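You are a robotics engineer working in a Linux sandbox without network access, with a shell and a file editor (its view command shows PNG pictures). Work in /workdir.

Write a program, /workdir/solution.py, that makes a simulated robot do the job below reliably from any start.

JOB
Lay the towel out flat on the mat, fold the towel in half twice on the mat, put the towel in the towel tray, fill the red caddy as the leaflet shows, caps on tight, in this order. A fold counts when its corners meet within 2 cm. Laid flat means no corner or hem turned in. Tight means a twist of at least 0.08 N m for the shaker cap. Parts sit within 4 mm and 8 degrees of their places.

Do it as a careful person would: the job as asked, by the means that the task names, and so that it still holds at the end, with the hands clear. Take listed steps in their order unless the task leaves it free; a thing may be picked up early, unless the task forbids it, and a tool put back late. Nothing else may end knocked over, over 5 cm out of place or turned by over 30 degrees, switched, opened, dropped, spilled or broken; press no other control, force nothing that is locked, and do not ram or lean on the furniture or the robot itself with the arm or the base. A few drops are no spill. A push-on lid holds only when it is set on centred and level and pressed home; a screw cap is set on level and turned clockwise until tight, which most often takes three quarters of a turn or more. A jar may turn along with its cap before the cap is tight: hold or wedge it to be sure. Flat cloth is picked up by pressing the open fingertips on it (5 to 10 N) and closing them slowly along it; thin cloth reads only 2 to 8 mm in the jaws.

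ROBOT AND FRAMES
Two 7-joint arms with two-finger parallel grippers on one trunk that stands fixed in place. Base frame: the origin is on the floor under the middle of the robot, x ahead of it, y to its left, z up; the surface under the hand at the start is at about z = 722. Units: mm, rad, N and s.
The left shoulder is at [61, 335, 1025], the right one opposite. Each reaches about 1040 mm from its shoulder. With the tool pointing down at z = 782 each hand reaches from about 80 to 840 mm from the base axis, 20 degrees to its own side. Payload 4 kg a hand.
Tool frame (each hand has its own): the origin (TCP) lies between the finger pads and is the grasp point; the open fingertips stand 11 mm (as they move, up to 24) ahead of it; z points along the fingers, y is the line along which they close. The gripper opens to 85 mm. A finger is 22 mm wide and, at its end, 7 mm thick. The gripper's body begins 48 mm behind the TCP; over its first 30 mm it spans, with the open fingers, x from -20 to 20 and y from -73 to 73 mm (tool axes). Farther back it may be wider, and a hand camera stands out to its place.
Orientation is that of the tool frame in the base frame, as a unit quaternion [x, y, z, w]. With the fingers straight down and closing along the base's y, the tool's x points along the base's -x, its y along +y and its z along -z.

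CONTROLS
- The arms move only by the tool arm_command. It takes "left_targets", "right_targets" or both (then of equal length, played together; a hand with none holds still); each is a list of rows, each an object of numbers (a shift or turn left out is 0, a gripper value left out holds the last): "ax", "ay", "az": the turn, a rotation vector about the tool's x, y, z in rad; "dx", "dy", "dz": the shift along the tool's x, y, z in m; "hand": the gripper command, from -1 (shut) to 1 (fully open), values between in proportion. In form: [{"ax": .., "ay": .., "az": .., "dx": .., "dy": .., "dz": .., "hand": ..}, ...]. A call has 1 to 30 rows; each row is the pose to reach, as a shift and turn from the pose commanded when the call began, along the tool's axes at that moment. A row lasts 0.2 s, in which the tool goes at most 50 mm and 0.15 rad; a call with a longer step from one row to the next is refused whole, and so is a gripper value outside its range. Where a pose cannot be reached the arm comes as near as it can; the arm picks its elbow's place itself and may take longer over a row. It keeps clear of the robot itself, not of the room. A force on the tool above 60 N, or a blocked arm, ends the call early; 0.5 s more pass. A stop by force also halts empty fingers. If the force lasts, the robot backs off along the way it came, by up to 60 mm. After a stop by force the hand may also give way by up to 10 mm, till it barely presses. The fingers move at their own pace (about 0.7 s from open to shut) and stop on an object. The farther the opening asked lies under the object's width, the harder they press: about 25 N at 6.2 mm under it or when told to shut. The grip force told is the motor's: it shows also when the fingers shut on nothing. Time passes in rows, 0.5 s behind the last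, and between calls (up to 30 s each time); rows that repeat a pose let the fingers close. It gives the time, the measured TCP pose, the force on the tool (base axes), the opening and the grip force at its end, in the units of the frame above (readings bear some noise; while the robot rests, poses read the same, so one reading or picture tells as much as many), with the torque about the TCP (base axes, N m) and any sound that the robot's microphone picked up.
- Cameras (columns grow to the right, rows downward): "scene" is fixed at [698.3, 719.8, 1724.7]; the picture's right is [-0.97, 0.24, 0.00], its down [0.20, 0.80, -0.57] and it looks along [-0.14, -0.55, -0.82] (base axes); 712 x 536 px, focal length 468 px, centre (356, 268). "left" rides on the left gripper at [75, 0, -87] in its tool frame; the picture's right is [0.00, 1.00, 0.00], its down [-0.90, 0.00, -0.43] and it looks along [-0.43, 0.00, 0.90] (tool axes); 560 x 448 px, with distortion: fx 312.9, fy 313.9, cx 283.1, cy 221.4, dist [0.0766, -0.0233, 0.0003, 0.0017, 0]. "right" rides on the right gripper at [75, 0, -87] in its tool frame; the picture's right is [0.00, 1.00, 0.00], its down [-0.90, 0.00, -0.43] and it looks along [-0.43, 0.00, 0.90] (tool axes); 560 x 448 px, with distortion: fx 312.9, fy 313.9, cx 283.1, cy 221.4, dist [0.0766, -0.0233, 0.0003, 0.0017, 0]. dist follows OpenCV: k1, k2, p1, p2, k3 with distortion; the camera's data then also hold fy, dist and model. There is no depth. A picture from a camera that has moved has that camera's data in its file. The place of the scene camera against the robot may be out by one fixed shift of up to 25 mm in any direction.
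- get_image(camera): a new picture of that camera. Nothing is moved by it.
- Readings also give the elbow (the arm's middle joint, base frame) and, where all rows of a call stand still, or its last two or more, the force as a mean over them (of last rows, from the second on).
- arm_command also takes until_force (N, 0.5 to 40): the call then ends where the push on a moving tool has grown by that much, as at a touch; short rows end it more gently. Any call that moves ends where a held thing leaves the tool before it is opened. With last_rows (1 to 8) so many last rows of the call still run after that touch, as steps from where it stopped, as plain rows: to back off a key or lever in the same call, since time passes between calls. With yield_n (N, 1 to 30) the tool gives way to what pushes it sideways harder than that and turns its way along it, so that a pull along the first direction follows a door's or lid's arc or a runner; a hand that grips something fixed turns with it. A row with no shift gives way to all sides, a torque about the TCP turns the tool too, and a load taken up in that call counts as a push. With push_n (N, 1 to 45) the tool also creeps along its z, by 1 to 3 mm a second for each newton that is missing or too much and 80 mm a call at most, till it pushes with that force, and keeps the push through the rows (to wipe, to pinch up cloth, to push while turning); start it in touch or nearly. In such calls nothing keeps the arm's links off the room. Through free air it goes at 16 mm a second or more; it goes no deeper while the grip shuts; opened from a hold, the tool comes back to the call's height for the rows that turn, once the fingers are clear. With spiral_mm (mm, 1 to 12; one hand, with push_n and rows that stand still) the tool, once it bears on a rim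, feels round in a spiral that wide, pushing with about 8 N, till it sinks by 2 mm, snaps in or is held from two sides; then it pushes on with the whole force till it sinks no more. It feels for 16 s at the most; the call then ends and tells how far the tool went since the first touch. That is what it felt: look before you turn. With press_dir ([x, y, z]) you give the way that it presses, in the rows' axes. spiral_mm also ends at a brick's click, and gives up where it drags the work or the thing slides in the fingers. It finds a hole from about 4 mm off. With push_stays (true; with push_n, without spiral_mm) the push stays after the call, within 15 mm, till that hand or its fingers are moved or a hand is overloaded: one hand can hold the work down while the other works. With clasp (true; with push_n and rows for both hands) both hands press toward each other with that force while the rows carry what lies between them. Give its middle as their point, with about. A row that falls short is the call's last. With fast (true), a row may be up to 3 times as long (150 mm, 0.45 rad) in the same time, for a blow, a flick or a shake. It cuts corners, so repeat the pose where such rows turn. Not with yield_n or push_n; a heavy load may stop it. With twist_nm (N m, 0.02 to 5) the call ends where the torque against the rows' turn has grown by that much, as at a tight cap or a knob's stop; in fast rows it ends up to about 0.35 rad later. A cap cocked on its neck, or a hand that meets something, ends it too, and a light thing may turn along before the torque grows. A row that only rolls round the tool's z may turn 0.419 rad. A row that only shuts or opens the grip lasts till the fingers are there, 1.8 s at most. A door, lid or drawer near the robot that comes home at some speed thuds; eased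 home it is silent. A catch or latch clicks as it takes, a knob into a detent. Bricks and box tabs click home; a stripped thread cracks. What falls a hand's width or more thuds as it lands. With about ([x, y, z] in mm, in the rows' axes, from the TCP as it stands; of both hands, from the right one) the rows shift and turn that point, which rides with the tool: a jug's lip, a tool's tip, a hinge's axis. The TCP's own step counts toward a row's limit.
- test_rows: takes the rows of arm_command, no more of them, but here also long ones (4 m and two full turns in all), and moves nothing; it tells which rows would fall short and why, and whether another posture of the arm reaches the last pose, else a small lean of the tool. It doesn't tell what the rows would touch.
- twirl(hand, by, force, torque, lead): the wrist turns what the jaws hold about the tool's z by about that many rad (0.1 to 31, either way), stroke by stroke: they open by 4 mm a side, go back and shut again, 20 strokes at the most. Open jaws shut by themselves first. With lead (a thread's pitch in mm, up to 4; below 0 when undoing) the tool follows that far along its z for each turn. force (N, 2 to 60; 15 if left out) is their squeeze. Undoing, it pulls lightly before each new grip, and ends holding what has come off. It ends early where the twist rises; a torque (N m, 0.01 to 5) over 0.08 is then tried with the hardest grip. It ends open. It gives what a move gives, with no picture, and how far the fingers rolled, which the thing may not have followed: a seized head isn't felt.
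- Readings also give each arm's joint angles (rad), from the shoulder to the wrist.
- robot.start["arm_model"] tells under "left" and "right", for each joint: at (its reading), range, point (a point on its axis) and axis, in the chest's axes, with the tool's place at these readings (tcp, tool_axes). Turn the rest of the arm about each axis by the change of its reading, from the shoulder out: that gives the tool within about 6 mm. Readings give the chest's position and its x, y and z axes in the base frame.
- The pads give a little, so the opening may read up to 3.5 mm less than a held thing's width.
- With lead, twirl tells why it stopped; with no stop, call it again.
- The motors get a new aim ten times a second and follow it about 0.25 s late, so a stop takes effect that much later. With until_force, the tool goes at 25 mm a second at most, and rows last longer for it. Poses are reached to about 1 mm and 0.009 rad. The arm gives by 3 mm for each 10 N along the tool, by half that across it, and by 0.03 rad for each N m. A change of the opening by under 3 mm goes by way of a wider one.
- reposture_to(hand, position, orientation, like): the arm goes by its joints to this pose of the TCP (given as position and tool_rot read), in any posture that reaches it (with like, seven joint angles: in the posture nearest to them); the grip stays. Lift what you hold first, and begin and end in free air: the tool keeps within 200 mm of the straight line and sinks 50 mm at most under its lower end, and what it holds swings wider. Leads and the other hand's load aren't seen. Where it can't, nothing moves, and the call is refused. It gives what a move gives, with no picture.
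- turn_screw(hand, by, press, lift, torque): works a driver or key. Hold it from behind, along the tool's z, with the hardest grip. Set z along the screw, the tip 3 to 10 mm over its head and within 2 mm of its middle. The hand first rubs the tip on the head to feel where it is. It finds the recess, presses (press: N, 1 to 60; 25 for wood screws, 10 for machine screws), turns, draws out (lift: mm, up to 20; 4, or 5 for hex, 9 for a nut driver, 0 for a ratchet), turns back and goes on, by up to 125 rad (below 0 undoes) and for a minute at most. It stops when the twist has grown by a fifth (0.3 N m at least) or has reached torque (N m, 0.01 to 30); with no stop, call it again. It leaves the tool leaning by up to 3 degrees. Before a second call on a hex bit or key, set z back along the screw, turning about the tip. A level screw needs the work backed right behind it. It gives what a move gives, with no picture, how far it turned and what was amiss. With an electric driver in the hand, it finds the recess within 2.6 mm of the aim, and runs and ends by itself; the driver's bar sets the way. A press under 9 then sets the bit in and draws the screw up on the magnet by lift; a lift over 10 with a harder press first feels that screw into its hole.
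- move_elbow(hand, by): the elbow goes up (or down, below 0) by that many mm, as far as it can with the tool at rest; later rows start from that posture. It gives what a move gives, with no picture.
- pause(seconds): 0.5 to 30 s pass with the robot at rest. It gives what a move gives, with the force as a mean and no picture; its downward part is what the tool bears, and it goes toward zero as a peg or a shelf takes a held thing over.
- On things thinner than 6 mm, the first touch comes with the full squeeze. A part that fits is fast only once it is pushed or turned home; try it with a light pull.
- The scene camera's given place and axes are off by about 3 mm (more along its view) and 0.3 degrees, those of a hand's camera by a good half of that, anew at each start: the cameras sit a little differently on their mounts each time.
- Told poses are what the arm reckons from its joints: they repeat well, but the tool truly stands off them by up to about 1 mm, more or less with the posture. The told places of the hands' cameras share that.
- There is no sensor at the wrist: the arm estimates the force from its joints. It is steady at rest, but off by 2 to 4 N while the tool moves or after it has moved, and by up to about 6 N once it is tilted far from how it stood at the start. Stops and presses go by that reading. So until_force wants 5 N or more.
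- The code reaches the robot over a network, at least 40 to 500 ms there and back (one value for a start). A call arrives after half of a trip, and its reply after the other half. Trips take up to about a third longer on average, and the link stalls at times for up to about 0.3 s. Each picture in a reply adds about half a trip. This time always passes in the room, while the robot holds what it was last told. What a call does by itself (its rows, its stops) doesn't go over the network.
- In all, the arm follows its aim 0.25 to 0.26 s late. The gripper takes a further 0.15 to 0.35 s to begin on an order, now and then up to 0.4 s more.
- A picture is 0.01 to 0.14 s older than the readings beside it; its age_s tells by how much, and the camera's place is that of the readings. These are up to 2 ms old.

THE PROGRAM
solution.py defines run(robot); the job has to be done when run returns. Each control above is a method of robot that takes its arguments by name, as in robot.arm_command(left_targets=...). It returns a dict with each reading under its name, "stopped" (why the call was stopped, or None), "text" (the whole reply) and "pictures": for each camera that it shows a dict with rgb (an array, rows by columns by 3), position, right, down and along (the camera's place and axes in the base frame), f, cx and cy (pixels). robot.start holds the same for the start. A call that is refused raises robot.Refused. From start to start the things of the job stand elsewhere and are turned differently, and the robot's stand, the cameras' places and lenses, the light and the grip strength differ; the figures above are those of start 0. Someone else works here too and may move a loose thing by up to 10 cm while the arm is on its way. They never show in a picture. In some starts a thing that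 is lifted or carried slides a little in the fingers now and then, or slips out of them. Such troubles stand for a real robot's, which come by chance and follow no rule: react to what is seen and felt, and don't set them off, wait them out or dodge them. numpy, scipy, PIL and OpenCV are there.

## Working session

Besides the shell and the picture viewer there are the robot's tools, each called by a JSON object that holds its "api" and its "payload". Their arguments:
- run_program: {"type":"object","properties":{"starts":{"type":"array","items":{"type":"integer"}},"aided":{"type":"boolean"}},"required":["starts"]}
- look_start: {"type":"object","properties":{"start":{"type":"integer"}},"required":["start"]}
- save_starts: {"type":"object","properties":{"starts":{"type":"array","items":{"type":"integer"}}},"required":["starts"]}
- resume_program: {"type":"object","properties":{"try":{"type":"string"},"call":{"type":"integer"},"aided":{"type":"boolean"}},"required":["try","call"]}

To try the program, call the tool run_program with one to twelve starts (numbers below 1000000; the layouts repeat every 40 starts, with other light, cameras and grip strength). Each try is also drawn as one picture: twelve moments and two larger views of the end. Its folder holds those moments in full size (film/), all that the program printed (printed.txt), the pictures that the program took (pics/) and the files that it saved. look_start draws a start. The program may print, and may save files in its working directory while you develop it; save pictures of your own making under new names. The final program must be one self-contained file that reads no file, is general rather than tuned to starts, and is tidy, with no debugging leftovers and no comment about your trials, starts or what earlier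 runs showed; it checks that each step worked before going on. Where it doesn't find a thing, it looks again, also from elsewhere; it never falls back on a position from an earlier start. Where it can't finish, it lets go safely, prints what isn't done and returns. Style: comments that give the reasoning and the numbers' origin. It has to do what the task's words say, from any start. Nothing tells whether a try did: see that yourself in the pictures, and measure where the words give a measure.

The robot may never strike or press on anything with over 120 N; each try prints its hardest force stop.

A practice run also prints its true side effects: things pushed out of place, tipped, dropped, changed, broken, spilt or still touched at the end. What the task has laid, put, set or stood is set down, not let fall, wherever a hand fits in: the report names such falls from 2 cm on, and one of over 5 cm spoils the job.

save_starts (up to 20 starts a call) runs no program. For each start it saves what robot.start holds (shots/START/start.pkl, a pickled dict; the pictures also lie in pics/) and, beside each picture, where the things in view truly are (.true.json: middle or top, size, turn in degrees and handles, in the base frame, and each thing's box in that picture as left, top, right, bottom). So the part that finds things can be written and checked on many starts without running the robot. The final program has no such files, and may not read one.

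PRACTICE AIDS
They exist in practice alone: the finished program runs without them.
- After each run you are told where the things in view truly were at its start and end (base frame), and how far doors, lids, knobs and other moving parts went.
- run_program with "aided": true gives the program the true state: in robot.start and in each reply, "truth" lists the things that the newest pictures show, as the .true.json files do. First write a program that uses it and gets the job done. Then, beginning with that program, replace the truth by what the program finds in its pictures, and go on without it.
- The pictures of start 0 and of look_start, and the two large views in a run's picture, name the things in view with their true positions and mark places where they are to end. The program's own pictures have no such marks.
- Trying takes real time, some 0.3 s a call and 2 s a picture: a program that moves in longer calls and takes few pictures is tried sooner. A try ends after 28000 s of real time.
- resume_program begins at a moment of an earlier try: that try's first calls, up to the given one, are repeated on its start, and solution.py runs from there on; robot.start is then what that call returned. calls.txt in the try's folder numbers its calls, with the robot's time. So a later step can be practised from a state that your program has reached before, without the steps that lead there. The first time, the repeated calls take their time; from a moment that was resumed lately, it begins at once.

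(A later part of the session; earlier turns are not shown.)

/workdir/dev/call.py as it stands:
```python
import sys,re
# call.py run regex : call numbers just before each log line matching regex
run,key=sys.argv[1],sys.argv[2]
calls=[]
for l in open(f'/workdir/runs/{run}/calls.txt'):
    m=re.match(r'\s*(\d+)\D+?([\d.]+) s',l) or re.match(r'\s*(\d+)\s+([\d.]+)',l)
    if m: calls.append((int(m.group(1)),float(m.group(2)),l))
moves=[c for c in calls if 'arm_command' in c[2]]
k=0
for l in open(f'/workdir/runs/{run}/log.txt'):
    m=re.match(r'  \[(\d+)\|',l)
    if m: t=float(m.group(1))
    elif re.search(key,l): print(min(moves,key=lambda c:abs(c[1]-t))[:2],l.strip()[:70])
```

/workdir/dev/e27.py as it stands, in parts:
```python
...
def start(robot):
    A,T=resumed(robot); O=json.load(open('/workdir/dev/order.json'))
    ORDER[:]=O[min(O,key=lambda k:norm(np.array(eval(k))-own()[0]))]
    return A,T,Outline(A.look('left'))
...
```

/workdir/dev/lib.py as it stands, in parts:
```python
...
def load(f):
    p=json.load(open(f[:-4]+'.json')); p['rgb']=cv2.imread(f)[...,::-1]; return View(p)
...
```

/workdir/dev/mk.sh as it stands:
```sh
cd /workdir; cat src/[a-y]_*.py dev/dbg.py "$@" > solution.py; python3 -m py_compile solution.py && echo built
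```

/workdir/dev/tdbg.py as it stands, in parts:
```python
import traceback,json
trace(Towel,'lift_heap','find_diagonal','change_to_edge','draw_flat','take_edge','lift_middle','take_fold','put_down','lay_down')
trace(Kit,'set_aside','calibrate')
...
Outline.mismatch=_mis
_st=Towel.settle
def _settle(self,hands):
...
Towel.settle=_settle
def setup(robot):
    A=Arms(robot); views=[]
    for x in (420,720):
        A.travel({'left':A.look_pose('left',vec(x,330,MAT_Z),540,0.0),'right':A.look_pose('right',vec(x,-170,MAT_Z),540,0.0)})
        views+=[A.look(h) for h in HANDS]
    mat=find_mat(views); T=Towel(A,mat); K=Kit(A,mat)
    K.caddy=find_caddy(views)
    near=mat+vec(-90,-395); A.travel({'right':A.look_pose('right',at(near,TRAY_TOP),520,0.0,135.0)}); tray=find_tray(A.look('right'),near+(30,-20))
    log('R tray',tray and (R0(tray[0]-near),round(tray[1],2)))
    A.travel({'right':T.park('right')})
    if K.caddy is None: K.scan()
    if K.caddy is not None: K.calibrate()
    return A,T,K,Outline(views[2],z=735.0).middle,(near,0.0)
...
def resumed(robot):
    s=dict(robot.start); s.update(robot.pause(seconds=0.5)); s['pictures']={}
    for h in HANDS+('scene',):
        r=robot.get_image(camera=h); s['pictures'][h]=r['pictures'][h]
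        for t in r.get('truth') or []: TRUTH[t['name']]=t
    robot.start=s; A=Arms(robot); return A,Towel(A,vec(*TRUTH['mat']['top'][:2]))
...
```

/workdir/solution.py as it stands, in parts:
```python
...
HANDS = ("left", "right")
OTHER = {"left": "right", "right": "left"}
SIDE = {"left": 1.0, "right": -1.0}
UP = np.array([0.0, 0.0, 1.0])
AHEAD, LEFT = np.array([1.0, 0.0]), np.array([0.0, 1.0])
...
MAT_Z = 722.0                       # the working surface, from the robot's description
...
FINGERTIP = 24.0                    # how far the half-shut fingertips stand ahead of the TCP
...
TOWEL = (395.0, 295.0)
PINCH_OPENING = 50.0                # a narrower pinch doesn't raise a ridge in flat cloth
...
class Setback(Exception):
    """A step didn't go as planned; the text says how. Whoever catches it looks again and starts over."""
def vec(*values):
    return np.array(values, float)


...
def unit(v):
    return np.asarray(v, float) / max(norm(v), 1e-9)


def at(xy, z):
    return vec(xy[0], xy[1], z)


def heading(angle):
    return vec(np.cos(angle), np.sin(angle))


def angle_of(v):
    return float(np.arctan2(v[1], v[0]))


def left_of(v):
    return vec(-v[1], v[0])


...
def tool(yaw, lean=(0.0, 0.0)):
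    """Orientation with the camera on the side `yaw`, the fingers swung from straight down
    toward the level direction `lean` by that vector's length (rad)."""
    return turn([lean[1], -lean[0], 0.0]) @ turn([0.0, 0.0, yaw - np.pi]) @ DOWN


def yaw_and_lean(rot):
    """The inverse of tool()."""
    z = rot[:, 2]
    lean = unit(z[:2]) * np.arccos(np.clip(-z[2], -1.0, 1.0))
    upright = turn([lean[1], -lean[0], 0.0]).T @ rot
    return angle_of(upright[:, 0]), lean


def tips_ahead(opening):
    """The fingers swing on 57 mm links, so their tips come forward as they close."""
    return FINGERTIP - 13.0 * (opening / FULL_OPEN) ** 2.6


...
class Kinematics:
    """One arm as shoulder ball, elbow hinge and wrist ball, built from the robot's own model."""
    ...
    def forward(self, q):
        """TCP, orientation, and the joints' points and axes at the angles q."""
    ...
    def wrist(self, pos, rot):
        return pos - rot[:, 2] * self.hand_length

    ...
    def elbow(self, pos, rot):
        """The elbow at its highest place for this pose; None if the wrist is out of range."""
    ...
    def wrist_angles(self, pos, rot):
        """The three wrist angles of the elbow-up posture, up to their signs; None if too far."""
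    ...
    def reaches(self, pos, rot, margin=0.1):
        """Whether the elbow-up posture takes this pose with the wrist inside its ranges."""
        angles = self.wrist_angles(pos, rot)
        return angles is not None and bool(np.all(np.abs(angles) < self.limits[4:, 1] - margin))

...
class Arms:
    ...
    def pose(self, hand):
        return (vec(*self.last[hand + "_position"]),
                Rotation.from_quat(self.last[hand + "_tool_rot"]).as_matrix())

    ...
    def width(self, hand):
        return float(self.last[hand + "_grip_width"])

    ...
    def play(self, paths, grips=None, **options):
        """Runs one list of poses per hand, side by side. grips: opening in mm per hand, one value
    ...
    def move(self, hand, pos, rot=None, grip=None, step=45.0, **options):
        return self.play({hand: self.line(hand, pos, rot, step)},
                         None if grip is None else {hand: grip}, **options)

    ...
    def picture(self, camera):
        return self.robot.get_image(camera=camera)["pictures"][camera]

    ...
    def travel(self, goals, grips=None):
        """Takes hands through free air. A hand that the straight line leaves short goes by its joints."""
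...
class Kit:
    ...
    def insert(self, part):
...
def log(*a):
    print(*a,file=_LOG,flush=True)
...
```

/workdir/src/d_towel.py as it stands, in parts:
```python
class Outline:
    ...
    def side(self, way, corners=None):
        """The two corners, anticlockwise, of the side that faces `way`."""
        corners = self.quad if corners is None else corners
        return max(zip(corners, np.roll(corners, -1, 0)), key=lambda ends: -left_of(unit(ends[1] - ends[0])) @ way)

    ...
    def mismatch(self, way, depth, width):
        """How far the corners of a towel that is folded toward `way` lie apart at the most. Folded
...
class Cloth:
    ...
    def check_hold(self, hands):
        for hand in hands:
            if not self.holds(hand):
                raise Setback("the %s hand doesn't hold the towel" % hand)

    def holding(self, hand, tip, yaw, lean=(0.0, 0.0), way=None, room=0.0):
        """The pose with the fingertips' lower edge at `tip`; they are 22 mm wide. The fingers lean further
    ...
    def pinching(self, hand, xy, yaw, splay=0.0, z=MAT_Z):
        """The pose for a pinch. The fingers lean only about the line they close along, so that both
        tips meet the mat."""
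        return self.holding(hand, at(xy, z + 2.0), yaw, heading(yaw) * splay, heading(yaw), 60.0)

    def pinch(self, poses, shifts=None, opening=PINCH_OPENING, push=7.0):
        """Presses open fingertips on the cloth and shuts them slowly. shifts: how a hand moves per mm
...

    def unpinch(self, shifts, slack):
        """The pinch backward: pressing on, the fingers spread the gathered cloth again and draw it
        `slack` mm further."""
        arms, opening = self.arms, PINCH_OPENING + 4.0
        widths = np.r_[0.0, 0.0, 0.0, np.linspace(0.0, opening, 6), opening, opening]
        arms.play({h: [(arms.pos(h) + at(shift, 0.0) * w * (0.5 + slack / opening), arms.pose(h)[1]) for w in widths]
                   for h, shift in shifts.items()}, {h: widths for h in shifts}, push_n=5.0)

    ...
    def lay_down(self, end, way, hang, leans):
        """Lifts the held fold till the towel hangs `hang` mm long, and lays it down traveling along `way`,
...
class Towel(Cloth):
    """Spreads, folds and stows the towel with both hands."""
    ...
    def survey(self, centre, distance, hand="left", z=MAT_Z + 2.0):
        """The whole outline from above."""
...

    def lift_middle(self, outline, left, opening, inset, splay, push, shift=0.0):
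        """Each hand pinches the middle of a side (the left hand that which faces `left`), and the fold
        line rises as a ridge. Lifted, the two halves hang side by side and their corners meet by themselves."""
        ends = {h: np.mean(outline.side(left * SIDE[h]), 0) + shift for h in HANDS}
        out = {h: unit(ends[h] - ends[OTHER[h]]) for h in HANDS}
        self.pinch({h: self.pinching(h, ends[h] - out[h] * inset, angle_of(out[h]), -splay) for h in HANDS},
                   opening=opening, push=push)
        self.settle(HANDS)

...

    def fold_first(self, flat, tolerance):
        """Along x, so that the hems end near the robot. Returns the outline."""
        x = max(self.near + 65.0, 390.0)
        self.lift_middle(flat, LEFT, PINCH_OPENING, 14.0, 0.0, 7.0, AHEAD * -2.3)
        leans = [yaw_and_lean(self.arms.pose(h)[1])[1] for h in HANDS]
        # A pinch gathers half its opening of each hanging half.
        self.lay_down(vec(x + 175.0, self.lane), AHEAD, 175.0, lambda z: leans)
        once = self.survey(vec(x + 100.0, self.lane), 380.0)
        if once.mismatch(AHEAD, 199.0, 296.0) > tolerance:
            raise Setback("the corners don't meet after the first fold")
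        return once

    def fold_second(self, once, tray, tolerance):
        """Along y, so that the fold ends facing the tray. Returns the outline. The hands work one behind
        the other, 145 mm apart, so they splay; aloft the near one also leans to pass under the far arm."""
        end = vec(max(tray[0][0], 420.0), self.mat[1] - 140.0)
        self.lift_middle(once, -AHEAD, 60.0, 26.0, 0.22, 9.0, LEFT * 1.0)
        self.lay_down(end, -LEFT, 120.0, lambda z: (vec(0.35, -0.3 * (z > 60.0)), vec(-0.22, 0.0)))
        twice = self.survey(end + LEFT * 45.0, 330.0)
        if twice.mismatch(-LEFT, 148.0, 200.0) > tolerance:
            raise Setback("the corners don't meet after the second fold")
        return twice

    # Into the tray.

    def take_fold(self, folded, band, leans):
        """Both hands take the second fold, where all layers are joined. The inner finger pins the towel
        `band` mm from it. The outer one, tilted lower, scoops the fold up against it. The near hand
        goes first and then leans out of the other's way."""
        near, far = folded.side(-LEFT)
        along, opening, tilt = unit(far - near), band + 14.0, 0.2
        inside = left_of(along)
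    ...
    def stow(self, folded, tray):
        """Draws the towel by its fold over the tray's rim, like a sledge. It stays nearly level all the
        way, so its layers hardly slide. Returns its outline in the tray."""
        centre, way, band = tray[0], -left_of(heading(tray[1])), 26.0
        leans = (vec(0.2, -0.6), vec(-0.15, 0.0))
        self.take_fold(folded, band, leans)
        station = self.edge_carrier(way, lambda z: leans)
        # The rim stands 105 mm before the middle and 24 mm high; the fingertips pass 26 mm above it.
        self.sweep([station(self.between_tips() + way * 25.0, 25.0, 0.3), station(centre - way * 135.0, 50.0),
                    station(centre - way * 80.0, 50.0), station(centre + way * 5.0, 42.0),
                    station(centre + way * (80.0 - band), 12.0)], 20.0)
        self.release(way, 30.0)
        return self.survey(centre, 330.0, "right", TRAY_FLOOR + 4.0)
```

```bash
cd /workdir; cat src/e_shapes.py src/f_caddy.py
```

```text
# Colours by hue in degrees. The parts' paints lie 20 degrees or more apart in every light.
OTHER_COLOUR, WHITE, RED, ORANGE, YELLOW, GREEN, TEAL, BLUE, PURPLE = range(9)
HUES = {RED: (-20, 11), ORANGE: (11, 34), YELLOW: (34, 66), GREEN: (95, 163),
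        TEAL: (163, 198), BLUE: (198, 236), PURPLE: (245, 310)}


def colours_of(rgb):
    """The colour of each pixel. White is told from the grey table, and the bag roll's blue from the
    paler mat, by their own levels in this picture."""
    hue, saturation, value = cv2.split(cv2.cvtColor(cv2.GaussianBlur(rgb, (0, 0), 0.7) / 255.0, cv2.COLOR_RGB2HSV))
    hue = (hue + 30.0) % 360.0 - 30.0
    colours = np.full(hue.shape, OTHER_COLOUR, np.uint8)
    for colour, (low, high) in HUES.items():
        colours[(hue >= low) & (hue < high) & (saturation > 0.3) & (value > 0.13)] = colour
    blue = colours == BLUE
    mat = np.median(saturation[blue]) if blue.sum() > 12000 else 0.36
    colours[blue & (saturation < mat + 0.06)] = OTHER_COLOUR
    grey = saturation < 0.25
    if grey.any():
        colours[grey & (value > np.clip(1.45 * np.percentile(value[grey], 35), 0.4, 0.6))] = WHITE
    return colours


def edge_points(view, image, pixels, normals, reach, signed):
    """Moves each pixel along its normal to the strongest step of the image within `reach` pixels.
    Returns the new pixels and the steps' heights. With `signed`, only steps down count."""
    along = np.arange(-reach - 1.0, reach + 1.1, 0.5)
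    spread = np.c_[-normals[:, 1], normals[:, 0]][:, None, None] * vec(-1.5, 0.0, 1.5)[:, None]
    probes = (pixels[:, None, None] + normals[:, None, None] * along[:, None, None] + spread).astype(np.float32)
    probes = probes.reshape(len(pixels), -1, 2)
    values = cv2.remap(image, probes[..., 0], probes[..., 1], cv2.INTER_CUBIC)
    values = values.reshape(len(pixels), len(along), 3, -1).mean(2)
    steps, along = values[:, :-4] - values[:, 4:], along[2:-2]
    steps = steps[..., 0] if signed else np.linalg.norm(steps, axis=2)
    best = np.clip(np.argmax(steps * np.exp(-0.5 * (along / reach) ** 2), 1), 1, len(along) - 2)
    before, peak, after = (steps[np.arange(len(pixels)), best + k] for k in (-1, 0, 1))
    offsets = along[best] + 0.25 * np.clip((before - after) / np.minimum(before - 2 * peak + after, -1e-3), -2.0, 2.0)
    return pixels + normals * offsets[:, None], np.where(view.hidden(pixels), 0.0, peak)


class Part:
    """A thing's shape: a profile of (height, radius, colour up to the next entry), swept round a
    circle or, for a box, round a rectangle. Its own frame lies at its middle with z up."""

    def __init__(self, name, profile, box=None):
        self.name, self.box = name, box
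        self.height = max(z for z, _, _ in profile)
        self.radius = max(r for _, r, _ in profile) * (norm(box) if box else 1.0)
        section = np.array([heading(a) for a in np.arange(24) * np.pi / 12])
        facing = section
        if box:
            section = section / np.abs(section).max(1, keepdims=True)
            facing, section = np.trunc(section * 1.001), section * box
        self.vertices = np.vstack([np.c_[section * r, np.full(24, z - self.height / 2)] for z, r, _ in profile if r])
        rows = []
        for (z0, r0, colour), (z1, r1, _) in zip(profile, profile[1:] + profile[:1]):
            length = np.hypot(z1 - z0, (r1 - r0) * (np.mean(box) if box else 1.0))
            if colour is None:
                continue
            count = int(np.ceil(length / 7.0))
            for k, t in enumerate((np.arange(count) + 0.5) / count):
                r, some = r0 + (r1 - r0) * t, slice(k % 2, None, 2)
                normals = np.c_[facing[some] * (z1 - z0), np.full(12, r0 - r1)]
                rows.append(np.c_[section[some] * r, np.full(12, z0 + (z1 - z0) * t - self.height / 2),
                                  normals / np.linalg.norm(normals, axis=1, keepdims=True),
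                                  np.full(12, r * length / count), np.full(12, colour)])
        rows = np.vstack(rows)
        self.points, self.normals, self.areas, self.colours = rows[:, :3], rows[:, 3:6], rows[:, 6], rows[:, 7].astype(int)
        self.paints = np.setdiff1d(self.colours, [OTHER_COLOUR])

    def rests(self, upright):
        """The orientations in which it may stand, or lie, on the table."""
        yaws = np.arange(24) * np.pi / 12
        if upright:
            return [turn(UP * yaw) for yaw in (yaws[:12] if self.box else yaws[:1])]
        sides = [vec(0.0, np.pi / 2, 0.0)] + ([vec(np.pi / 2, 0.0, 0.0)] if self.box else [])
        return [turn(UP * yaw) @ turn(side) for side in sides for yaw in (yaws[:12] if self.box else yaws)]

    def likeness(self, views, centres, rot):
        """For each centre, the share of the surface that has its colour in the pictures, less the
        share of a halo round it that has those colours too. 1 is a perfect match."""
        total, count = np.zeros(len(centres)), np.zeros(len(centres))
        points, normals, vertices = self.points @ rot.T, self.normals @ rot.T, self.vertices @ rot.T
        # White walls are in shade and look like the table. A label tells more than white does, and
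        # its hole is all that tells the tape from the towel.
        worth = self.areas * np.select([self.colours == WHITE, self.colours == OTHER_COLOUR], [normals[:, 2] > 0.35, 8.0], 2.0)
        round_about = np.array([heading(a) for a in np.arange(12) * np.pi / 6])
        for view in views:
            eye = view.origin - centres
            eye /= np.linalg.norm(eye, axis=1, keepdims=True)
            weights = np.maximum(eye @ normals.T, 0.0) * worth
            colours, seen = view.colours_at(centres[:, None] + points)
            match = np.sum(weights * seen * (colours == self.colours), 1) / (np.sum(weights * seen, 1) + 1e-9)
            across = np.cross(eye, view.axes[1])
            across /= np.linalg.norm(across, axis=1, keepdims=True)
            ways = round_about @ np.stack([across, np.cross(eye, across)], 1)
            halo, _ = view.colours_at(centres[:, None] + vertices[np.argmax(ways @ vertices.T, 2)] + ways * 4.5)
            in_view = np.sum(weights * seen, 1) > 0.7 * np.sum(weights, 1)
            total += in_view * (match - 0.7 * np.isin(halo, self.paints).mean(1))
            count += in_view
        return total / np.maximum(count, min(len(views), 2) * 0.7 + 0.3)

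    def search(self, views, places, floor, upright=True):
        """The likeliest pose over these places on the table: (likeness, centre, orientation)."""
        best, rests = (-1.0, None, None), self.rests(upright)
        for rot in rests:
            centres = np.c_[places, np.full(len(places), floor - (self.vertices @ rot[2]).min())]
            # Only where some picture shows its colour on a point that faces up is it worth the whole test.
            probes = self.points[np.argsort(-(self.normals + 0.01 * self.points) @ rot[2])[:24:5]] @ rot.T
            hits = sum(np.isin(view.colours_at(centres[:, None] + probes)[0], self.paints).sum(1) for view in views)
            order = np.argsort(-hits)[:1500]
            centres = centres[order[hits[order] >= 2]]
            if len(centres):
                scores = self.likeness(views, centres, rot)
                best = max(best, (scores.max(), centres[np.argmax(scores)], rot), key=lambda b: b[0])
        if best[1] is not None:
            centres = best[1] + np.c_[grid((-4.0, -4.0), (4.1, 4.1), 1.0), np.zeros(81)]
            scores = self.likeness(views, centres, best[2])
            best = (scores.max(), centres[scores > scores.max() - 0.02].mean(0), best[2])
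        return best

    def silhouette(self, view, centre, rot):
        """Points in the part's frame along its outline in this picture, and the outline's normals there."""
        pixels = view.project(centre + self.vertices @ rot.T)
        hull = cv2.convexHull(pixels.astype(np.float32), returnPoints=False)[:, 0]
        hull = np.r_[hull, hull[0]]
        steps = np.diff(pixels[hull], axis=0)
        along = np.r_[0.0, np.cumsum(np.linalg.norm(steps, axis=1))]
        marks = (np.arange(60) + 0.5) / 60 * along[-1]
        steps = steps[np.searchsorted(along, marks) - 1]
        return (np.stack([np.interp(marks, along, self.vertices[hull, i]) for i in range(3)], 1),
                np.c_[steps[:, 1], -steps[:, 0]] / np.linalg.norm(steps, axis=1, keepdims=True))

    def refine(self, views, centre, rot):
        """Fits the outline to the pictures' edges by a level shift and a turn. Returns the centre,
        the orientation and the share of the outline that has an edge within a pixel."""
        def posed(x):
            return centre + at(x, 0.0), turn(UP * x[2] / 30.0) @ rot
        x = np.zeros(4)     # the last lets the outline swell, so that blur doesn't pull it to one side
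        for reach in (6.0, 4.0, 2.5):
            pos, now = posed(x)
            marks = []
            for view in views:
                points, normals = self.silhouette(view, pos, now)
                found, steps = edge_points(view, view.rgb, view.project(pos + points @ now.T), normals, reach, False)
                marks.append((view, points, normals, found, np.clip(steps / 30.0 - 0.2, 0.0, 1.0)))

            def misfit(x):
                pos, now = posed(x)
                return np.concatenate([(np.sum((view.project(pos + points @ now.T) - found) * normals, 1) + x[3]) * weights
                                       for view, points, normals, found, weights in marks] + [x * (0.1, 0.1, 0.1, 1.0)])
            fit = least_squares(misfit, x, loss="cauchy", f_scale=0.3 * reach, max_nfev=15)
            x = fit.x
        weights = np.concatenate([mark[4] for mark in marks])
        return (*posed(x), float(np.mean((weights > 0.1) & (np.abs(fit.fun[:-4]) < 1.5 * weights))))


# Heights and radii in mm, measured in pictures from the side and from above.
ABSORBER = Part("absorber bottle", [(0, 0, WHITE), (0, 22, WHITE), (20, 22, ORANGE), (47, 22, WHITE), (53, 22, WHITE),
                                    (63, 13.7, WHITE), (75, 13.7, WHITE), (75, 0, None)])
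EYEWASH = Part("eyewash bottle", [(0, 0, WHITE), (0, 18, WHITE), (23, 18, GREEN), (47, 18, WHITE), (53, 18, WHITE),
                                  (64, 9, WHITE), (75, 9, WHITE), (75, 0, None)])
BAG_ROLL = Part("bag roll", [(0, 0, BLUE), (0, 15, BLUE), (24, 15, WHITE), (46, 15, BLUE), (69, 15, BLUE),
                             (70, 14, BLUE), (70, 0, None)])
TUBE = Part("test strip tube", [(0, 0, PURPLE), (0, 10, PURPLE), (50, 10, WHITE), (50, 11, WHITE),
                                (59, 11, WHITE), (60, 10, WHITE), (60, 0, None)])
TAPE = Part("hazard tape", [(0, 15, YELLOW), (0, 27, YELLOW), (18, 27, YELLOW), (18, 15, None),
                            (18, 9, OTHER_COLOUR), (18, 0, None)])
GLOVES = Part("glove pack", [(0, 0, TEAL), (0, 1, TEAL), (60, 1, TEAL), (60, 0, None)], box=(12.5, 22.5))
SHAKER_CAP = Part("shaker cap", [(0, 0, ORANGE), (0, 18.3, ORANGE), (13, 18.3, ORANGE), (15, 17, ORANGE), (15, 0, None)])
DUST_CAP = Part("dust cap", [(0, 0, GREEN), (0, 13.5, GREEN), (12, 13, GREEN), (20, 11, GREEN), (20, 0, None)])
PARTS = (TAPE, ABSORBER, EYEWASH, BAG_ROLL, GLOVES, TUBE, SHAKER_CAP, DUST_CAP)


# The caddy in its own frame: x along it, y toward the back row, z up from its foot. Measured by
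# fitting pictures from several sides; the pockets are about 1.5 mm wider than their parts.
CADDY_FLOOR, CADDY_TOP = 5.0, 25.0
PLACES = {TAPE: (-59.0, -28.3), ABSORBER: (-52.0, 28.0), EYEWASH: (12.0, 28.0), BAG_ROLL: (64.0, 28.0),
          GLOVES: (14.0, -28.2), TUBE: (66.0, -28.0)}
POCKET_RADII = {ABSORBER: 22.8, EYEWASH: 18.7, BAG_ROLL: 15.8, TUBE: 10.8}
BOTTLE_OF = {SHAKER_CAP: ABSORBER, DUST_CAP: EYEWASH}
BLOCKS = (((-90.0, 2.0), (90.0, 60.0), CADDY_TOP), ((42.0, -60.0), (90.0, 2.0), CADDY_TOP),
          ((-3.0, -56.0), (31.0, -2.0), 20.0), ((-90.0, -60.0), (42.0, 2.0), CADDY_FLOOR))


def caddy_edges(filled):
    """Points along the edges of the caddy's upper faces, and the level way out over each edge."""
    rows = []
    for a, b, z in (((90, 60), (-90, 60), CADDY_TOP), ((-90, 60), (-90, 2), CADDY_TOP), ((-90, 2), (-10, 2), CADDY_TOP),
                    ((42, 2), (42, -60), CADDY_TOP), ((42, -60), (90, -60), CADDY_TOP), ((90, -60), (90, 60), CADDY_TOP),
                    ((-90, -15), (-90, -60), CADDY_FLOOR), ((-90, -60), (-10, -60), CADDY_FLOOR)):
        a, b = at(a, z), at(b, z)
        rows += [np.r_[p, np.cross(unit(b - a), UP)] for p in np.linspace(a, b, int(norm(b - a) / 4.0))[1:-1]]
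    for part, radius in POCKET_RADII.items():
        if part not in filled:
            ways = [at(heading(a), 0.0) for a in np.arange(32) * np.pi / 16]
            rows += [np.r_[at(PLACES[part], CADDY_TOP) + way * radius, -way] for way in ways]
    return np.array(rows)[:, :3], np.array(rows)[:, 3:]


def fit_caddy(views, pose, filled=(), calibrate=False):
    """Fits the caddy's edges, at each of which the red gets weaker. With `calibrate` the camera's error
    is fitted too: it turns with the hand from picture to picture, while the caddy stays.
    Returns the pose, the share of the edges that were found, and that error."""
    points, outward = caddy_edges(filled)
    redness = [v.rgb[..., 0] - 0.5 * (v.rgb[..., 1] + v.rgb[..., 2]) for v in views]
    # Pixels of misfit per unit of each unknown: the caddy stands on the table, or at most 2 mm higher
    # on the mat, and a camera is a few mm off.
    doubt = np.r_[0.0, 0.0, 1.0, 0.5, 0.5, 0.0, np.full(3, 0.4), np.full(3, 0.8)] if calibrate else vec(0, 0, 3, 3, 3, 0)

    def posed(x):
        return pose[0] + x[:3], turn(x[3:6] / 100.0) @ pose[1], [v.corrected(x[6:]) if calibrate else v for v in views]
    x = np.zeros(len(doubt))
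    for reach in (9.0, 6.0, 4.0, 2.0, 2.0):
        pos, rot, now = posed(x)
        marks = []
        for view, image in zip(now, redness):
            edges = pos + points @ rot.T
            pixels = view.project(edges)
            along = view.project(edges + np.cross(UP, outward) @ rot.T) - pixels
            normals = np.c_[-along[:, 1], along[:, 0]] / (np.linalg.norm(along, axis=1, keepdims=True) + 1e-9)
            found, steps = edge_points(view, image, pixels, normals, reach, True)
            marks.append((found, normals, steps > 8.0, ~view.hidden(pixels)))

        def misfit(x):
            pos, rot, now = posed(x)
            return np.concatenate([np.sum((view.project(pos + points @ rot.T) - found) * normals, 1)[strong]
                                   for view, (found, normals, strong, _) in zip(now, marks)])
        # The pull of the doubts must not fade as that of outlying edges does.
        weights = 1.0 / np.sqrt(1.0 + (misfit(x) / (0.5 * reach)) ** 2)
        for _ in range(2):
            x = least_squares(lambda x: np.r_[misfit(x) * weights, x * (doubt + 0.01)], x, max_nfev=6).x
            weights = 1.0 / np.sqrt(1.0 + (misfit(x) / (0.2 * reach)) ** 2)
    share = np.sum(np.abs(misfit(x)) < 1.0) / max(sum(mark[3].sum() for mark in marks), 0.6 * len(points))
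    return posed(x)[:2], float(share), x[6:]


def find_caddy(views, filled=()):
    """The caddy's pose from the red patch in the pictures, or None. Of the two ways round that the
    patch allows, the one with more edges wins."""
    chart = Chart((100.0, -200.0), (1050.0, 850.0), 2.0)
    points = np.dstack([chart.xy, np.full(chart.xy.shape[:2], TABLE_Z + 18.0)])
    patches = []
    for view in views:
        colours, seen = view.colours_at(points)
        labels, count = ndimage.label(ndimage.binary_closing(colours == RED, iterations=2))
        if count:
            patch = labels == 1 + np.argmax(np.bincount(labels.ravel())[1:])
            if seen[ndimage.binary_dilation(patch, iterations=2)].all():
                middle, size, angle = cv2.minAreaRect(chart.xy[patch].astype(np.float32))
                patches.append((norm(np.sort(size) - (120.0, 180.0)), view, middle, np.radians(angle + 90.0 * (size[0] < size[1]))))
    if not patches:
        return None
    off, view, middle, yaw = min(patches, key=lambda patch: patch[0])
    fits = [fit_caddy([view], (at(middle, TABLE_Z + 0.5), turn(UP * (yaw + flip))), filled) for flip in (0.0, np.pi)]
    pose, share, _ = max(fits, key=lambda fit: fit[1])
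    return pose if off < 35.0 and share > 0.4 else None
```

```bash
cd /workdir; cat src/g_kit.py; echo -----; cat dev/f2.py; echo -----; cat dev/kdbg.py
```

```text
# How far above its foot each part is gripped: as high as its straight wall allows, so that the
# fingers stay above the pocket.
GRIP_HEIGHT = {TAPE: 0.0, ABSORBER: 41.0, EYEWASH: 41.0, BAG_ROLL: 50.0, GLOVES: 44.0, TUBE: 46.0,
               SHAKER_CAP: 0.0, DUST_CAP: 0.0}
PAD = 11.0              # the grip point lies this far behind the fingertips
CARRY_Z = TABLE_Z + 112.0   # a carried part's lowest point clears the capped bottles by 2 cm
ROOM = 7.0              # the open fingers stand this far off each side of a part


class Kit:
    """Finds the parts and fills the caddy. All of it lies on the left, so the left hand works alone."""

    def __init__(self, arms, mat):
        self.arms, self.mat, self.kin = arms, mat, arms.kin["left"]
        self.caddy = None
        self.loose = {}         # part: (centre, orientation)
        self.filled = []
        self.held = None        # the held part's centre and orientation in the tool frame
        self.low, self.high = mat + (-290.0, -MAT_SIZE[1] / 2), mat + (320.0, 620.0)

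    # Looking.

    def past_mat(self, xy):
        """How far a place lies outside the mat; below 0 inside."""
        return np.max(np.abs(xy[..., :2] - self.mat) - MAT_SIZE / 2, axis=-1)

    def floor(self, xy):
        return MAT_Z if self.past_mat(xy) < 0.0 else TABLE_Z

    def scan(self, rows=(440.0, 130.0)):
        """Pictures all over the left of the table; finds the caddy and every part not yet in it."""
        arms, views = self.arms, []
        spots = [(x, y) for k, y in enumerate(rows) for x in (-170.0, 20.0, 200.0)[::(-1) ** k]]
        for spot in spots:
            arms.travel({"left": arms.look_pose("left", at(self.mat + spot, MAT_Z), 450.0)}, {"left": FULL_OPEN})
            views.append(arms.look("left"))
        self.caddy = find_caddy(views, self.filled) or self.caddy
        self.loose = self.find_parts(views, [p for p in PARTS if p not in self.filled], grid(self.low, self.high, 5.0))

    def find_parts(self, views, wanted, places):
        """The surest finds come first and claim their ground, since a bottle's label alone looks like a cap."""
        found = {}
        taken = [(self.seat(p)[0], p.radius) for p in self.filled]
        for upright, least in ((True, 0.55), (False, 0.5), (True, 0.3)):
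            while True:
                free = places
                for centre, radius in taken:
                    free = free[np.linalg.norm(free - centre[:2], axis=1) > radius + 8.0]
                finds = sorted(((*p.search(views, free, TABLE_Z + 1.0, upright), p) for p in wanted if p not in found),
                               key=lambda find: -find[0])
                finds = [find for find in finds if find[0] > least]
                clash = False
                for _, centre, rot, part in finds:
                    if any(norm((centre - c)[:2]) < r + 7.0 for c, r in taken):
                        clash = True
                    else:
                        found[part] = (centre, rot)
                        taken.append((centre, part.radius))
                if not clash:
                    break
        return found

    def overhead(self, point, distance, rot, rows=(90.0, 200.0)):
        """The TCP's place from which the camera, at this orientation of the tool, sees a point as
        nearly from above as these picture rows allow."""
        place, axes, focal, middle = self.arms.mount["left"]
        down = axes @ rot.T @ -UP
        row = np.clip(middle + focal * down[1] / max(down[2], 0.1), *rows)
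        return point - rot @ (place + unit(axes[2] + axes[1] * (row - middle) / focal) * distance)

    def calibrate(self):
        """The camera sits 1 to 4 mm off its told place, which is more than the pockets forgive."""
        arms, views = self.arms, []
        middle = self.caddy[0] + UP * CADDY_TOP
        for side, distance, row in ((-1.45, 270.0, 130.0), (0.0, 190.0, 130.0), (0.0, 290.0, 210.0), (1.45, 270.0, 130.0)):
            rot = tool(angle_of(middle - self.kin.shoulder) + side)
            pos = self.overhead(middle, distance, rot, (row, row))
            if self.kin.reaches(pos, rot):
                arms.travel({"left": (pos, rot)}, {"left": FULL_OPEN})
                views.append(View(arms.picture("left")))
        pose = find_caddy(views[:1], self.filled) or self.caddy
        pose, share, error = fit_caddy(views, pose, self.filled, calibrate=True)
        if share < 0.75 or len(views) < 3:
            return False
        self.caddy, arms.camera_error["left"] = pose, error
        return True

    def look_at_caddy(self, rot):
        """Fits the caddy anew, also with a part in the hand. Returns how far it has moved."""
        arms, before = self.arms, self.caddy
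        for distance in (290.0, 430.0):
            pos = self.overhead(before[0] + UP * CADDY_TOP, distance, rot, (100.0, 110.0))
            arms.travel({"left": (pos, rot) if self.kin.reaches(pos, rot) else arms.look_pose("left", before[0], distance, row=100.0)})
            view = arms.look("left")
            view.last_row = 195.0 if self.held else view.last_row
            pose, share, _ = fit_caddy([view], before, self.filled)
            pose = pose if share > 0.6 else find_caddy([view], self.filled)
            if pose:
                self.caddy = pose
                return norm(pose[0] - before[0]) + 100.0 * norm(rotvec_of(pose[1] @ before[1].T))
        raise Setback("the caddy isn't where it was")

    def seat(self, part):
        """Centre and orientation of a part in its place in the caddy."""
        pos, rot = self.caddy
        if part in BOTTLE_OF:       # the cap's top is 2 mm thick
            local = at(PLACES[BOTTLE_OF[part]], CADDY_FLOOR + BOTTLE_OF[part].height + 2.0 - part.height / 2)
        else:
            local = at(PLACES[part], CADDY_FLOOR + part.height / 2)
        return pos + rot @ local, rot

    # Planning.

    def obstacles(self, but=()):
        """Points on the caddy and the parts."""
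        poses = {**self.loose, **{p: self.seat(p) for p in self.filled}}
        clouds = [centre + part.vertices @ rot.T for part, (centre, rot) in poses.items() if part not in but]
        clouds += [centre + part.points[::2] @ rot.T for part, (centre, rot) in poses.items() if part not in but]
        tops = [np.c_[g, np.full(len(g), z)] for low, high, z in BLOCKS for g in [grid(low, np.add(high, 0.1), 6.0)]]
        return np.vstack(clouds + [self.caddy[0] + np.vstack(tops) @ self.caddy[1].T])

    def holds_of(self, part, centre, rot, leans, points):
        """The ways to hold a part that rests at this pose, as (cost, lean, width, TCP, orientation). The fingers
        close level and across the part, and may lean about that line."""
        upright = rot[2, 2] > 0.7
        if not upright:
            yaws = angle_of(rot[:, 2]) + vec(0.0, np.pi)
        elif part.box:
            yaws = angle_of(rot[:, 1]) + np.arange(4) * np.pi / 2
        else:
            yaws = np.arange(24) * np.pi / 12 + angle_of(self.caddy[1][:, 0])
        floor = centre[2] + (part.vertices @ rot[2]).min()
        holds = []
        for lean, yaw in itertools.product(leans, yaws):
            now = tool(yaw, heading(yaw) * lean)
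            width = np.ptp(part.vertices @ rot.T @ now[:, 1])
            point = centre + rot[:, 2] * (max(GRIP_HEIGHT[part], 0.0 if upright else part.height / 2) - part.height / 2)
            # The lower corner of a fingertip, 22 mm wide, stays 2.5 mm above the table.
            point[2] = max(point[2], floor + 2.5 + PAD * np.cos(lean) + 11.0 * abs(np.sin(lean)))
            pos = point - now[:, 2] * (tips_ahead(width) - PAD)
            if self.kin.reaches(pos, now, 0.15) and self.kin.reaches(pos + UP * 115.0, now, 0.15):
                gap = hand_clearance(pos, now, width + 2 * ROOM, points)
                aside = abs(wrap(yaw - angle_of(centre - self.kin.shoulder)))
                if gap > 1.0 and aside < 2.4:
                    holds.append((3.0 * abs(lean) + 0.2 * aside ** 2 + 0.25 * max(14.0 - gap, 0.0) + 0.1 * width,
                                  lean, width, pos, now))
        return sorted(holds, key=lambda hold: hold[0])

    def plan(self, part, goal, leans):
        """The best pair of a hold where the part is and one at the goal that are the same hold of the
        part: (TCP, orientation) of the first and the orientation of the second. None if there is none."""
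        centre, rot = self.loose[part]
        points = self.obstacles([part, BOTTLE_OF.get(part)] if goal[0][2] > TABLE_Z + 60.0 else [part])
        pairs = []
        for cost, lean, width, pos, now in self.holds_of(part, centre, rot, leans, self.obstacles([part])):
            if rot[2, 2] < 0.7:     # standing it up swings the hand by a right angle
                lean += np.sign(now[:, 0] @ at(rot[:, 2], 0.0)) * np.pi / 2
            if -0.61 < lean < 1.2 and all(abs(lean - pair[1]) > 0.01 or abs(width - pair[2]) > 5.0 for pair in pairs):
                pairs.append((cost, lean, width, pos, now))
        pairs = [(cost + end[0], pos, now, end[4]) for cost, lean, width, pos, now in pairs
                 for end in self.holds_of(part, *goal, [lean], points) if abs(end[2] - width) < 5.0]
        return min(pairs, key=lambda pair: pair[0])[1:] if pairs else None

    def free_spots(self, part, least_y):
        """Places on level ground with room for the fingers all round, the handiest first."""
        spots = grid((self.low[0] + 55.0, least_y), self.high - 80.0, 15.0)
        spots = spots[np.abs(self.past_mat(spots)) > part.radius + 14.0]
        points = np.vstack([self.obstacles([part])[::3, :2], self.avoid])
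        gaps = np.array([np.linalg.norm(points - spot, axis=1).min() for spot in spots]) - part.radius
        reach = np.linalg.norm(spots - self.kin.shoulder[:2], axis=1)
        cost = 6.0 * np.maximum(75.0 - gaps, 0.0) + np.abs(reach - 560.0) + 0.3 * np.linalg.norm(spots - self.loose[part][0][:2], axis=1)
        return [spots[i] for i in np.argsort(cost) if gaps[i] > 25.0][:12]

    avoid = np.zeros((0, 2))

    # Handling.

    def sight(self, part, rot, distance):
        """Looks at a loose part from above and notes its pose. Returns how far it has moved."""
        arms, (centre, turned) = self.arms, self.loose[part]
        pos = self.overhead(centre, distance, rot)
        arms.travel({"left": (pos, rot) if self.kin.reaches(pos, rot) else arms.look_pose("left", centre, distance)}, {"left": FULL_OPEN})
        view = arms.look("left")
        likeness, found, now = part.search([view], grid(centre[:2] - 16.0, centre[:2] + 16.1, 4.0), self.floor(centre), turned[2, 2] > 0.7)
        if likeness < 0.25:
            found, now = centre, turned
        found, now, share = part.refine([view], found, now)
        if share < 0.55:
            raise Setback("the %s isn't where it was" % part.name)
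        self.loose[part] = (found, now)
        return norm(found - centre)

    def pick(self, part, goal, leans):
        """Takes a part so that it can be put at the goal. Returns the tool's orientation there."""
        arms = self.arms
        plan = self.plan(part, goal, leans)
        if plan:
            self.sight(part, plan[1], 220.0)
            plan = self.plan(part, goal, leans)
        if not plan:
            return None
        pos, rot, end = plan
        centre, turned = self.loose[part]
        width = np.ptp(part.vertices @ turned.T @ rot[:, 1])
        above = pos + UP * max(centre[2] + (part.vertices @ turned[2]).max() + 45.0 - pos[2], 60.0)
        arms.travel({"left": (at(pos, max(above[2], TABLE_Z + 125.0)), rot)})
        # Someone may have moved it meanwhile.
        if part.likeness([arms.look("left")], centre[None], turned)[0] < 0.2:
            raise Setback("the %s has moved" % part.name)
        arms.move("left", above, grip=width + 2 * ROOM)
        if not arms.move("left", pos, step=6.0, until_force=9.0):
            arms.move("left", above + UP * 30.0)
            raise Setback("the fingers met something beside the %s" % part.name)
        arms.grip("left", 0.0)
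        if not -5.0 < arms.width("left") - width < 2.5:
            self.let_go(width)
            raise Setback("the fingers missed the %s" % part.name)
        pos, rot = arms.pose("left")
        # The closing fingers have pushed it to their middle.
        self.held = (rot.T @ (centre - pos) * (1.0, 0.0, 1.0), width)
        del self.loose[part]
        self.carry(part, at(pos, pos[2] + CARRY_Z - TABLE_Z), rot)
        return end

    def carry(self, part, pos, rot):
        self.arms.travel({"left": (pos, rot)})
        if self.arms.width("left") < self.held[1] - 6.0:
            self.held = None
            raise Setback("the %s slipped out of the fingers" % part.name)

    def let_go(self, width):
        arms = self.arms
        arms.grip("left", width + 9.0)
        arms.move("left", at(arms.pos("left"), max(arms.pos("left")[2] + 45.0, TABLE_Z + 125.0)))
        self.held = None

    def lower(self, part, centre, rot, clear):
        """Brings the held part over `centre` and lowers it till it bears. Returns how far above
        that place it stopped."""
        arms = self.arms
        pos = centre - rot @ self.held[0]
        self.carry(part, at(pos, max(pos[2] + CARRY_Z - centre[2] + part.height / 2, pos[2] + clear)), rot)
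        self.carry(part, pos + UP * clear, rot)
        arms.move("left", pos - UP * 5.0, step=2.5, until_force=6.0)
        return arms.pos("left")[2] - pos[2]

    def set_aside(self, part, least_y):
        """Stands a part upright on a free spot."""
        for spot in self.free_spots(part, least_y):
            yaw = angle_of(spot - self.kin.shoulder[:2]) + np.pi / 2
            goal = (at(spot, self.floor(spot) + part.height / 2), turn(UP * yaw))
            rot = self.pick(part, goal, np.arange(-0.4, 1.11, 0.1))
            if rot is not None:
                self.lower(part, goal[0], rot, 14.0)
                self.let_go(self.held[1])
                self.loose[part] = goal
                return
        raise Setback("the hand can't take the %s where it is" % part.name)

    def fetch(self, part, leans):
        """Takes a part for its place. One that lies, leans on the mat's edge or is too far for that
        hold is first stood on a better spot."""
        for _ in range(3):
            centre, rot = self.loose[part]
            if rot[2, 2] > 0.7 and abs(self.past_mat(centre)) > part.radius + 5.0:
                end = self.pick(part, self.seat(part), leans)
                if end is not None:
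                    return end
            self.set_aside(part, self.mat[1] - 60.0)
        raise Setback("the hand can't bring the %s to its place" % part.name)

    def insert(self, part):
        arms = self.arms
        rot = self.fetch(part, np.arange(-0.4, 0.41, 0.1))
        self.look_at_caddy(rot)
        depth = 28.0 if part is TAPE else 20.0
        high = self.lower(part, self.seat(part)[0], rot, depth + 10.0)
        for search in ({}, {"spiral_mm": 3.0}):
          if high > 5.0:
            arms.play({"left": [arms.pose("left")] * 6}, push_n=10.0, press_dir=(rot.T @ -UP).tolist(), **search)
            high = arms.pos("left")[2] - (self.seat(part)[0] - rot @ self.held[0])[2]
        self.let_go(self.held[1])
        self.filled.append(part)
        return high
-----
def attempt(K,f,part):
    for k in range(3):
        try:
            if part not in K.loose: log('R missing',part.name); return
            return f(part)
        except Lost as e: log('R lost',e); scan(K)
        except Failed as e: log('R failed',e); return
def body(robot):
    A,K=start_kit(robot); scan(K); log('R cal',K.calibrate(),R1(A.camera_error['left']))
    variant=int(robot.start['pictures']['scene']['position'][0]*10)%2
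    def ins(part):
        h=K.insert(part); A.picture('left'); log('R in',part.name[:6],round(h,1),true_local(part.name))
    for part in PARTS[:6]: attempt(K,ins,part)
    def state(w,cap):
        A.picture('left'); log('R',w,'z',round(A.pos('left')[2]-z0[0],1),'F',R0(A.force('left')),'Tz',A.last['left_torque'][2],true_local(cap.name),true_local(BOTTLE_OF[cap].name)[3:],txt(A.last))
    z0=[0]
    def cap(part):
        rot=K.fetch(part,[0.0]); K.look_at_caddy(rot); z0[0]=(K.seat(part)[0]-rot@K.held[0])[2]
        K.lower(part,K.seat(part)[0],rot,24.0); state('touch',part)
        if part is DUST_CAP:
            for f in (10,20,30): A.play({'left':[A.pose('left')]*8},push_n=f); state('push%d'%f,part)
        elif variant==0:
            for k in range(3):
                A.last=robot.twirl(hand='left',by=4.0,force=20,torque=0.12,lead=3.0); state('twirl',part)
        else:
            for k in range(5):
                p,R=A.pose('left'); A.play({'left':[(p,R)]*3+[(p,R@turn([0,0,0.2*i])) for i in range(1,9)]},push_n=12,twist_nm=0.15); state('turn',part)
                A.grip('left',45); A.play({'left':A.line('left',A.pos('left'),R)}); A.grip('left',0)
        K.let_go(K.held[1]); K.filled.append(part); state('end',part)
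    for part in PARTS[6:]: attempt(K,cap,part)
    A.travel({'left':A.look_pose('left',K.caddy[0],400)}); A.picture('left')
-----
import json,traceback
_TOWEL[0]=False
trace(Kit,'sight','calibrate','look_at_caddy','lower','set_aside','insert')
def true_local(name):
    c=TRUTH['spill kit caddy']; t=TRUTH[name]; u=heading(np.radians(c['yaw'])); d=vec(*t['centre'][:2])-c['centre'][:2]
    return R1([d@u,d@left_of(u),t['foot_top_z'][0]-c['centre'][2]+16,t['tilt'],t['yaw']])
def start_kit(robot):
    A=Arms(robot)
    for t in robot.start.get('truth') or []: TRUTH[t['name']]=t
    K=Kit(A,vec(*TRUTH['mat']['top'][:2]))
    A.travel({'right':(vec(430,-430,1080),tool(0.0))})
    return A,K
def scan(K):
    K.scan(); log('R scan',{p.name[:5]:(round(norm(c[:2]-TRUTH[p.name]['centre'][:2])) if p.name in TRUTH else -1,round(r[2,2])) for p,(c,r) in K.loose.items()})
def run(robot):
    try: body(robot)
    except Exception: log('R EXC',traceback.format_exc()[-500:])
META=[]
def khook(self,part,centre,rot):
    A=self.arms; A.picture('left'); p,R=A.pose('left')
    META.append(dict(n=_N[0],part=part.name,pos=p.tolist(),rot=R.tolist(),held=self.held[0].tolist(),goal=centre.tolist(),err=A.camera_error['left'].tolist(),caddy=[self.caddy[0].tolist(),self.caddy[1].tolist()],filled=[q.name for q in self.filled],truth=TRUTH.get(part.name)))
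    json.dump(META,open('meta.json','w'))
Kit.hook=khook
def tr(*names):
    return [(n[:5],true_local(n)) for n in names]
def txt(r): return [l for l in r['text'].split('\n') if not re.match(r'(left|right|time|chest)[_ :]',l)]
import re
```

```bash
cd /workdir; python3 - <<'E'
import re
s=open('src/d_towel.py').read()
a=s.index('    def lift_middle(self'); b=s.index('    # Into the tray.')
new='''    def fold_first(self, flat, tolerance):
        """Each hand pinches the middle of a long side, and the fold line rises as a ridge. Lifted, the two
        halves hang side by side, and their corners meet by themselves. Returns the outline."""
        ends = {h: np.mean(flat.side(LEFT * SIDE[h]), 0) - AHEAD * 2.3 for h in HANDS}
        out = {h: unit(ends[h] - ends[OTHER[h]]) for h in HANDS}
        self.pinch({h: self.pinching(h, ends[h] - out[h] * 14.0, angle_of(out[h])) for h in HANDS})
        leans = [yaw_and_lean(self.arms.pose(h)[1])[1] for h in HANDS]
        # The hems end 460 mm from the robot, which leaves room for a hand that lies flat before them.
        # A pinch gathers half its opening of each hanging half.
        hang = (TOWEL[0] - PINCH_OPENING) / 2 + 2.5
        self.lay_down(vec(460.0 + hang, self.lane), AHEAD, hang, lambda z: leans)
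        once = self.survey(vec(560.0, self.lane), 380.0)
        if once.mismatch(AHEAD, 199.0, 296.0) > tolerance:
            raise Setback("the corners don't meet after the first fold")
        return once

    def fold_second(self, once, tray, tolerance):
        """The same along y, so that the fold ends facing the tray. The hands work one behind the other,
        so they splay; aloft the near one also leans to pass under the far arm. Returns the outline."""
        near, far = (np.mean(once.side(AHEAD * sign), 0) for sign in (-1.0, 1.0))
        along, end = unit(far - near), vec(max(tray[0][0], 490.0), self.mat[1] - 140.0)
        self.pinch_layers("left", near + along * 22.0, along, 1.0)
        self.pinch_layers("right", far - along * 26.0, along, -0.22)
        self.lay_down(end, -LEFT, 110.0, lambda z: (vec(0.6, -0.3 * (z > 60.0)), vec(-0.22, 0.0)))
        twice = self.survey(end + LEFT * 45.0, 330.0)
        if twice.mismatch(-LEFT, 148.0, 200.0) > tolerance:
            raise Setback("the corners don't meet after the second fold")
        return twice

'''
s=s[:a]+new+s[b:]
new2='''    def pinch_layers(self, hand, xy, along, lean):
        """A pinch of two layers, with the fingers swung toward `along` by `lean`. It is wide, so that the
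        ridge grows tall before the jaws meet it, and the tips stay in place although they come forward."""
        arms, widths = self.arms, np.r_[80.0, 80.0, np.linspace(80.0, 0.0, 8), 0.0, 0.0]
        pos, rot = self.holding(hand, at(xy, MAT_Z + 3.0), angle_of(along), along * lean)
        path = [(pos + rot[:, 2] * (FINGERTIP - tips_ahead(w)), rot) for w in widths]
        arms.travel({hand: (path[0][0] + UP * 50.0, rot)}, {hand: widths[0]})
        arms.move(hand, path[0][0] + UP * 8.0, step=8.0, until_force=14.0)
        arms.move(hand, path[0][0], step=4.0)
        arms.play({hand: path}, {hand: widths}, push_n=9.0, press_dir=(rot.T @ -UP).tolist())
        self.check_hold([hand])

    def unpinch('''
s=s.replace('    def unpinch(',new2,1)
s=s.replace('''        centre, way, band = tray[0], -left_of(heading(tray[1])), 26.0
''','''        way, band = -left_of(heading(tray[1])), 26.0
        # The tray is 75 mm longer than the folded towel, so its far part does where the near one crowds the trunk.
        centre = tray[0] + left_of(way) * np.clip(450.0 - tray[0][0], 0.0, 18.0)
''')
open('src/d_towel.py','w').write(s)
t=open('dev/tdbg.py').read()
t=t.replace("'lift_middle',","'pinch_layers',")
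a=t.index('_st=Towel.settle'); b=t.index('def setup')
t=t[:a]+'''_pl=Towel.pinch_layers
def _plw(self,hand,*a,**k):
    _pl(self,hand,*a,**k); self.arms.picture(hand); log('R w',hand,self.arms.width(hand))
Towel.pinch_layers=_plw
'''+t[b:]
open('dev/tdbg.py','w').write(t)
E
cat > dev/e32.py <<'E'
def body(robot):
    A,T=resumed(robot); tray=(T.mat+vec(-90,-395),0.0)
    o=T.survey(T.place,480.0)
    T.stow(T.fold_second(T.fold_first(o,60.0),tray,60.0),tray).mismatch(-LEFT,148.0,200.0)
E
bash dev/mk.sh dev/tdbg.py dev/e32.py
python3 - <<'E'
import pickle,sys
sys.path.insert(0,'/workdir')
import solution as S, numpy as np
st=pickle.load(open('/workdir/shots/0/start.pkl','rb'))
k=S.Kinematics(st,'left'); print(k.hand_length,k.upper,k.fore,k.shoulder)
for mat in ((500,5),(500,55),(600,105),(650,5)):
    lane=mat[1]-260+147.5+20
    r=S.tool(0,(1.0,0)); p=S.vec(482,lane,725+11*.84)-r[:,2]*24
    print(mat,k.wrist(p,r).round(),k.elbow(p,r).round(),k.wrist_angles(p,r).round(2),k.reaches(p,r))
    r=S.tool(0,(.6,-.3)); p=S.vec(412,mat[1]-140,722+145)-r[:,2]*24
    print(mat,k.wrist(p,r).round(),k.elbow(p,r).round(),k.wrist_angles(p,r).round(2),k.reaches(p,r))
E
python3 dev/call.py 057_start25 'x' 2>/dev/null | head -3; tail -5 runs/057_start25/calls.txt; tail -12 runs/057_start25/log.txt | cut -c1-200
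```

```text
built
309.5000161550884 420.76684755336885 314.3446834288756 [  61.2  335.2 1024.9]
(500, 5) [201. -88. 914.] [ 178.  -19. 1220.] [ 1.74  0.94 -2.87] True
(500, 5) [ 227.  -42. 1128.] [ 151.  129. 1381.] [ 1.36  0.42 -2.39] True
(500, 55) [201. -38. 914.] [ 191.  -10. 1227.] [ 1.87  0.97 -3.04] False
(500, 55) [ 227.    8. 1128.] [ 152.  156. 1395.] [ 1.59  0.38 -2.59] True
(600, 105) [201.  12. 914.] [ 208.   -3. 1228.] [2.01 1.02 3.09] False
(600, 105) [ 227.   58. 1128.] [ 152.  183. 1407.] [ 1.86  0.36 -2.81] True
(650, 5) [201. -88. 914.] [ 178.  -19. 1220.] [ 1.74  0.94 -2.87] True
(650, 5) [ 227.  -42. 1128.] [ 151.  129. 1381.] [ 1.36  0.42 -2.39] True
96 216.4 s get_image
97 218.2 s arm_command
98 218.4 s get_image
99 219.5 s arm_command
100 219.6 s get_image
  [207|458] n4 l [565,46,750]>[564,47,751] w2.8 F[0,-1,1] r [565,-219,750]>[565,-218,750] w2.8 F[-1,0,0]  
  [209|462] n5 l [586,47,755]>[587,47,754] w44.5 F[0,-1,0] r [587,-218,754]>[587,-218,754] w43.5 F[-2,0,-1]  
  [211|464] n2 l [587,47,844]>[586,47,845] w44.5 F[0,-1,-1] r [587,-218,844]>[587,-218,844] w43.5 F[1,0,0]  
< lay_down None
  [216|468] n24 l [491,-29,1005]>[491,-30,1004] w84.8 F[0,0,1] r [430,-466,1080]>[430,-466,1080] w85.2 F[0,-1,0]  
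  pic 20 left T [[388,63,724],[385,-235,724],[389,-234,723],[394,60,723]] 0.5 738.0
  [218|470] n2 l [484,-19,1075]>[484,-20,1075] w84.8 F[1,-1,-1] r [430,-466,1080]>[430,-466,1081] w85.2 F[0,0,-2]  
  pic 21 left T [[388,63,724],[385,-235,724],[389,-234,723],[394,60,723]] 0.5 738.0
  [220|472] n2 l [484,-27,1145]>[485,-27,1146] w84.8 F[0,0,0] r [430,-466,1080]>[430,-466,1080] w85.2 F[0,0,-1]  
  pic 22 left T [[388,63,724],[385,-235,724],[389,-234,723],[394,60,723]] 0.5 738.0
R seen 380 [198, 197, 294, 296] pairs [6, -3] [4, 1]
```

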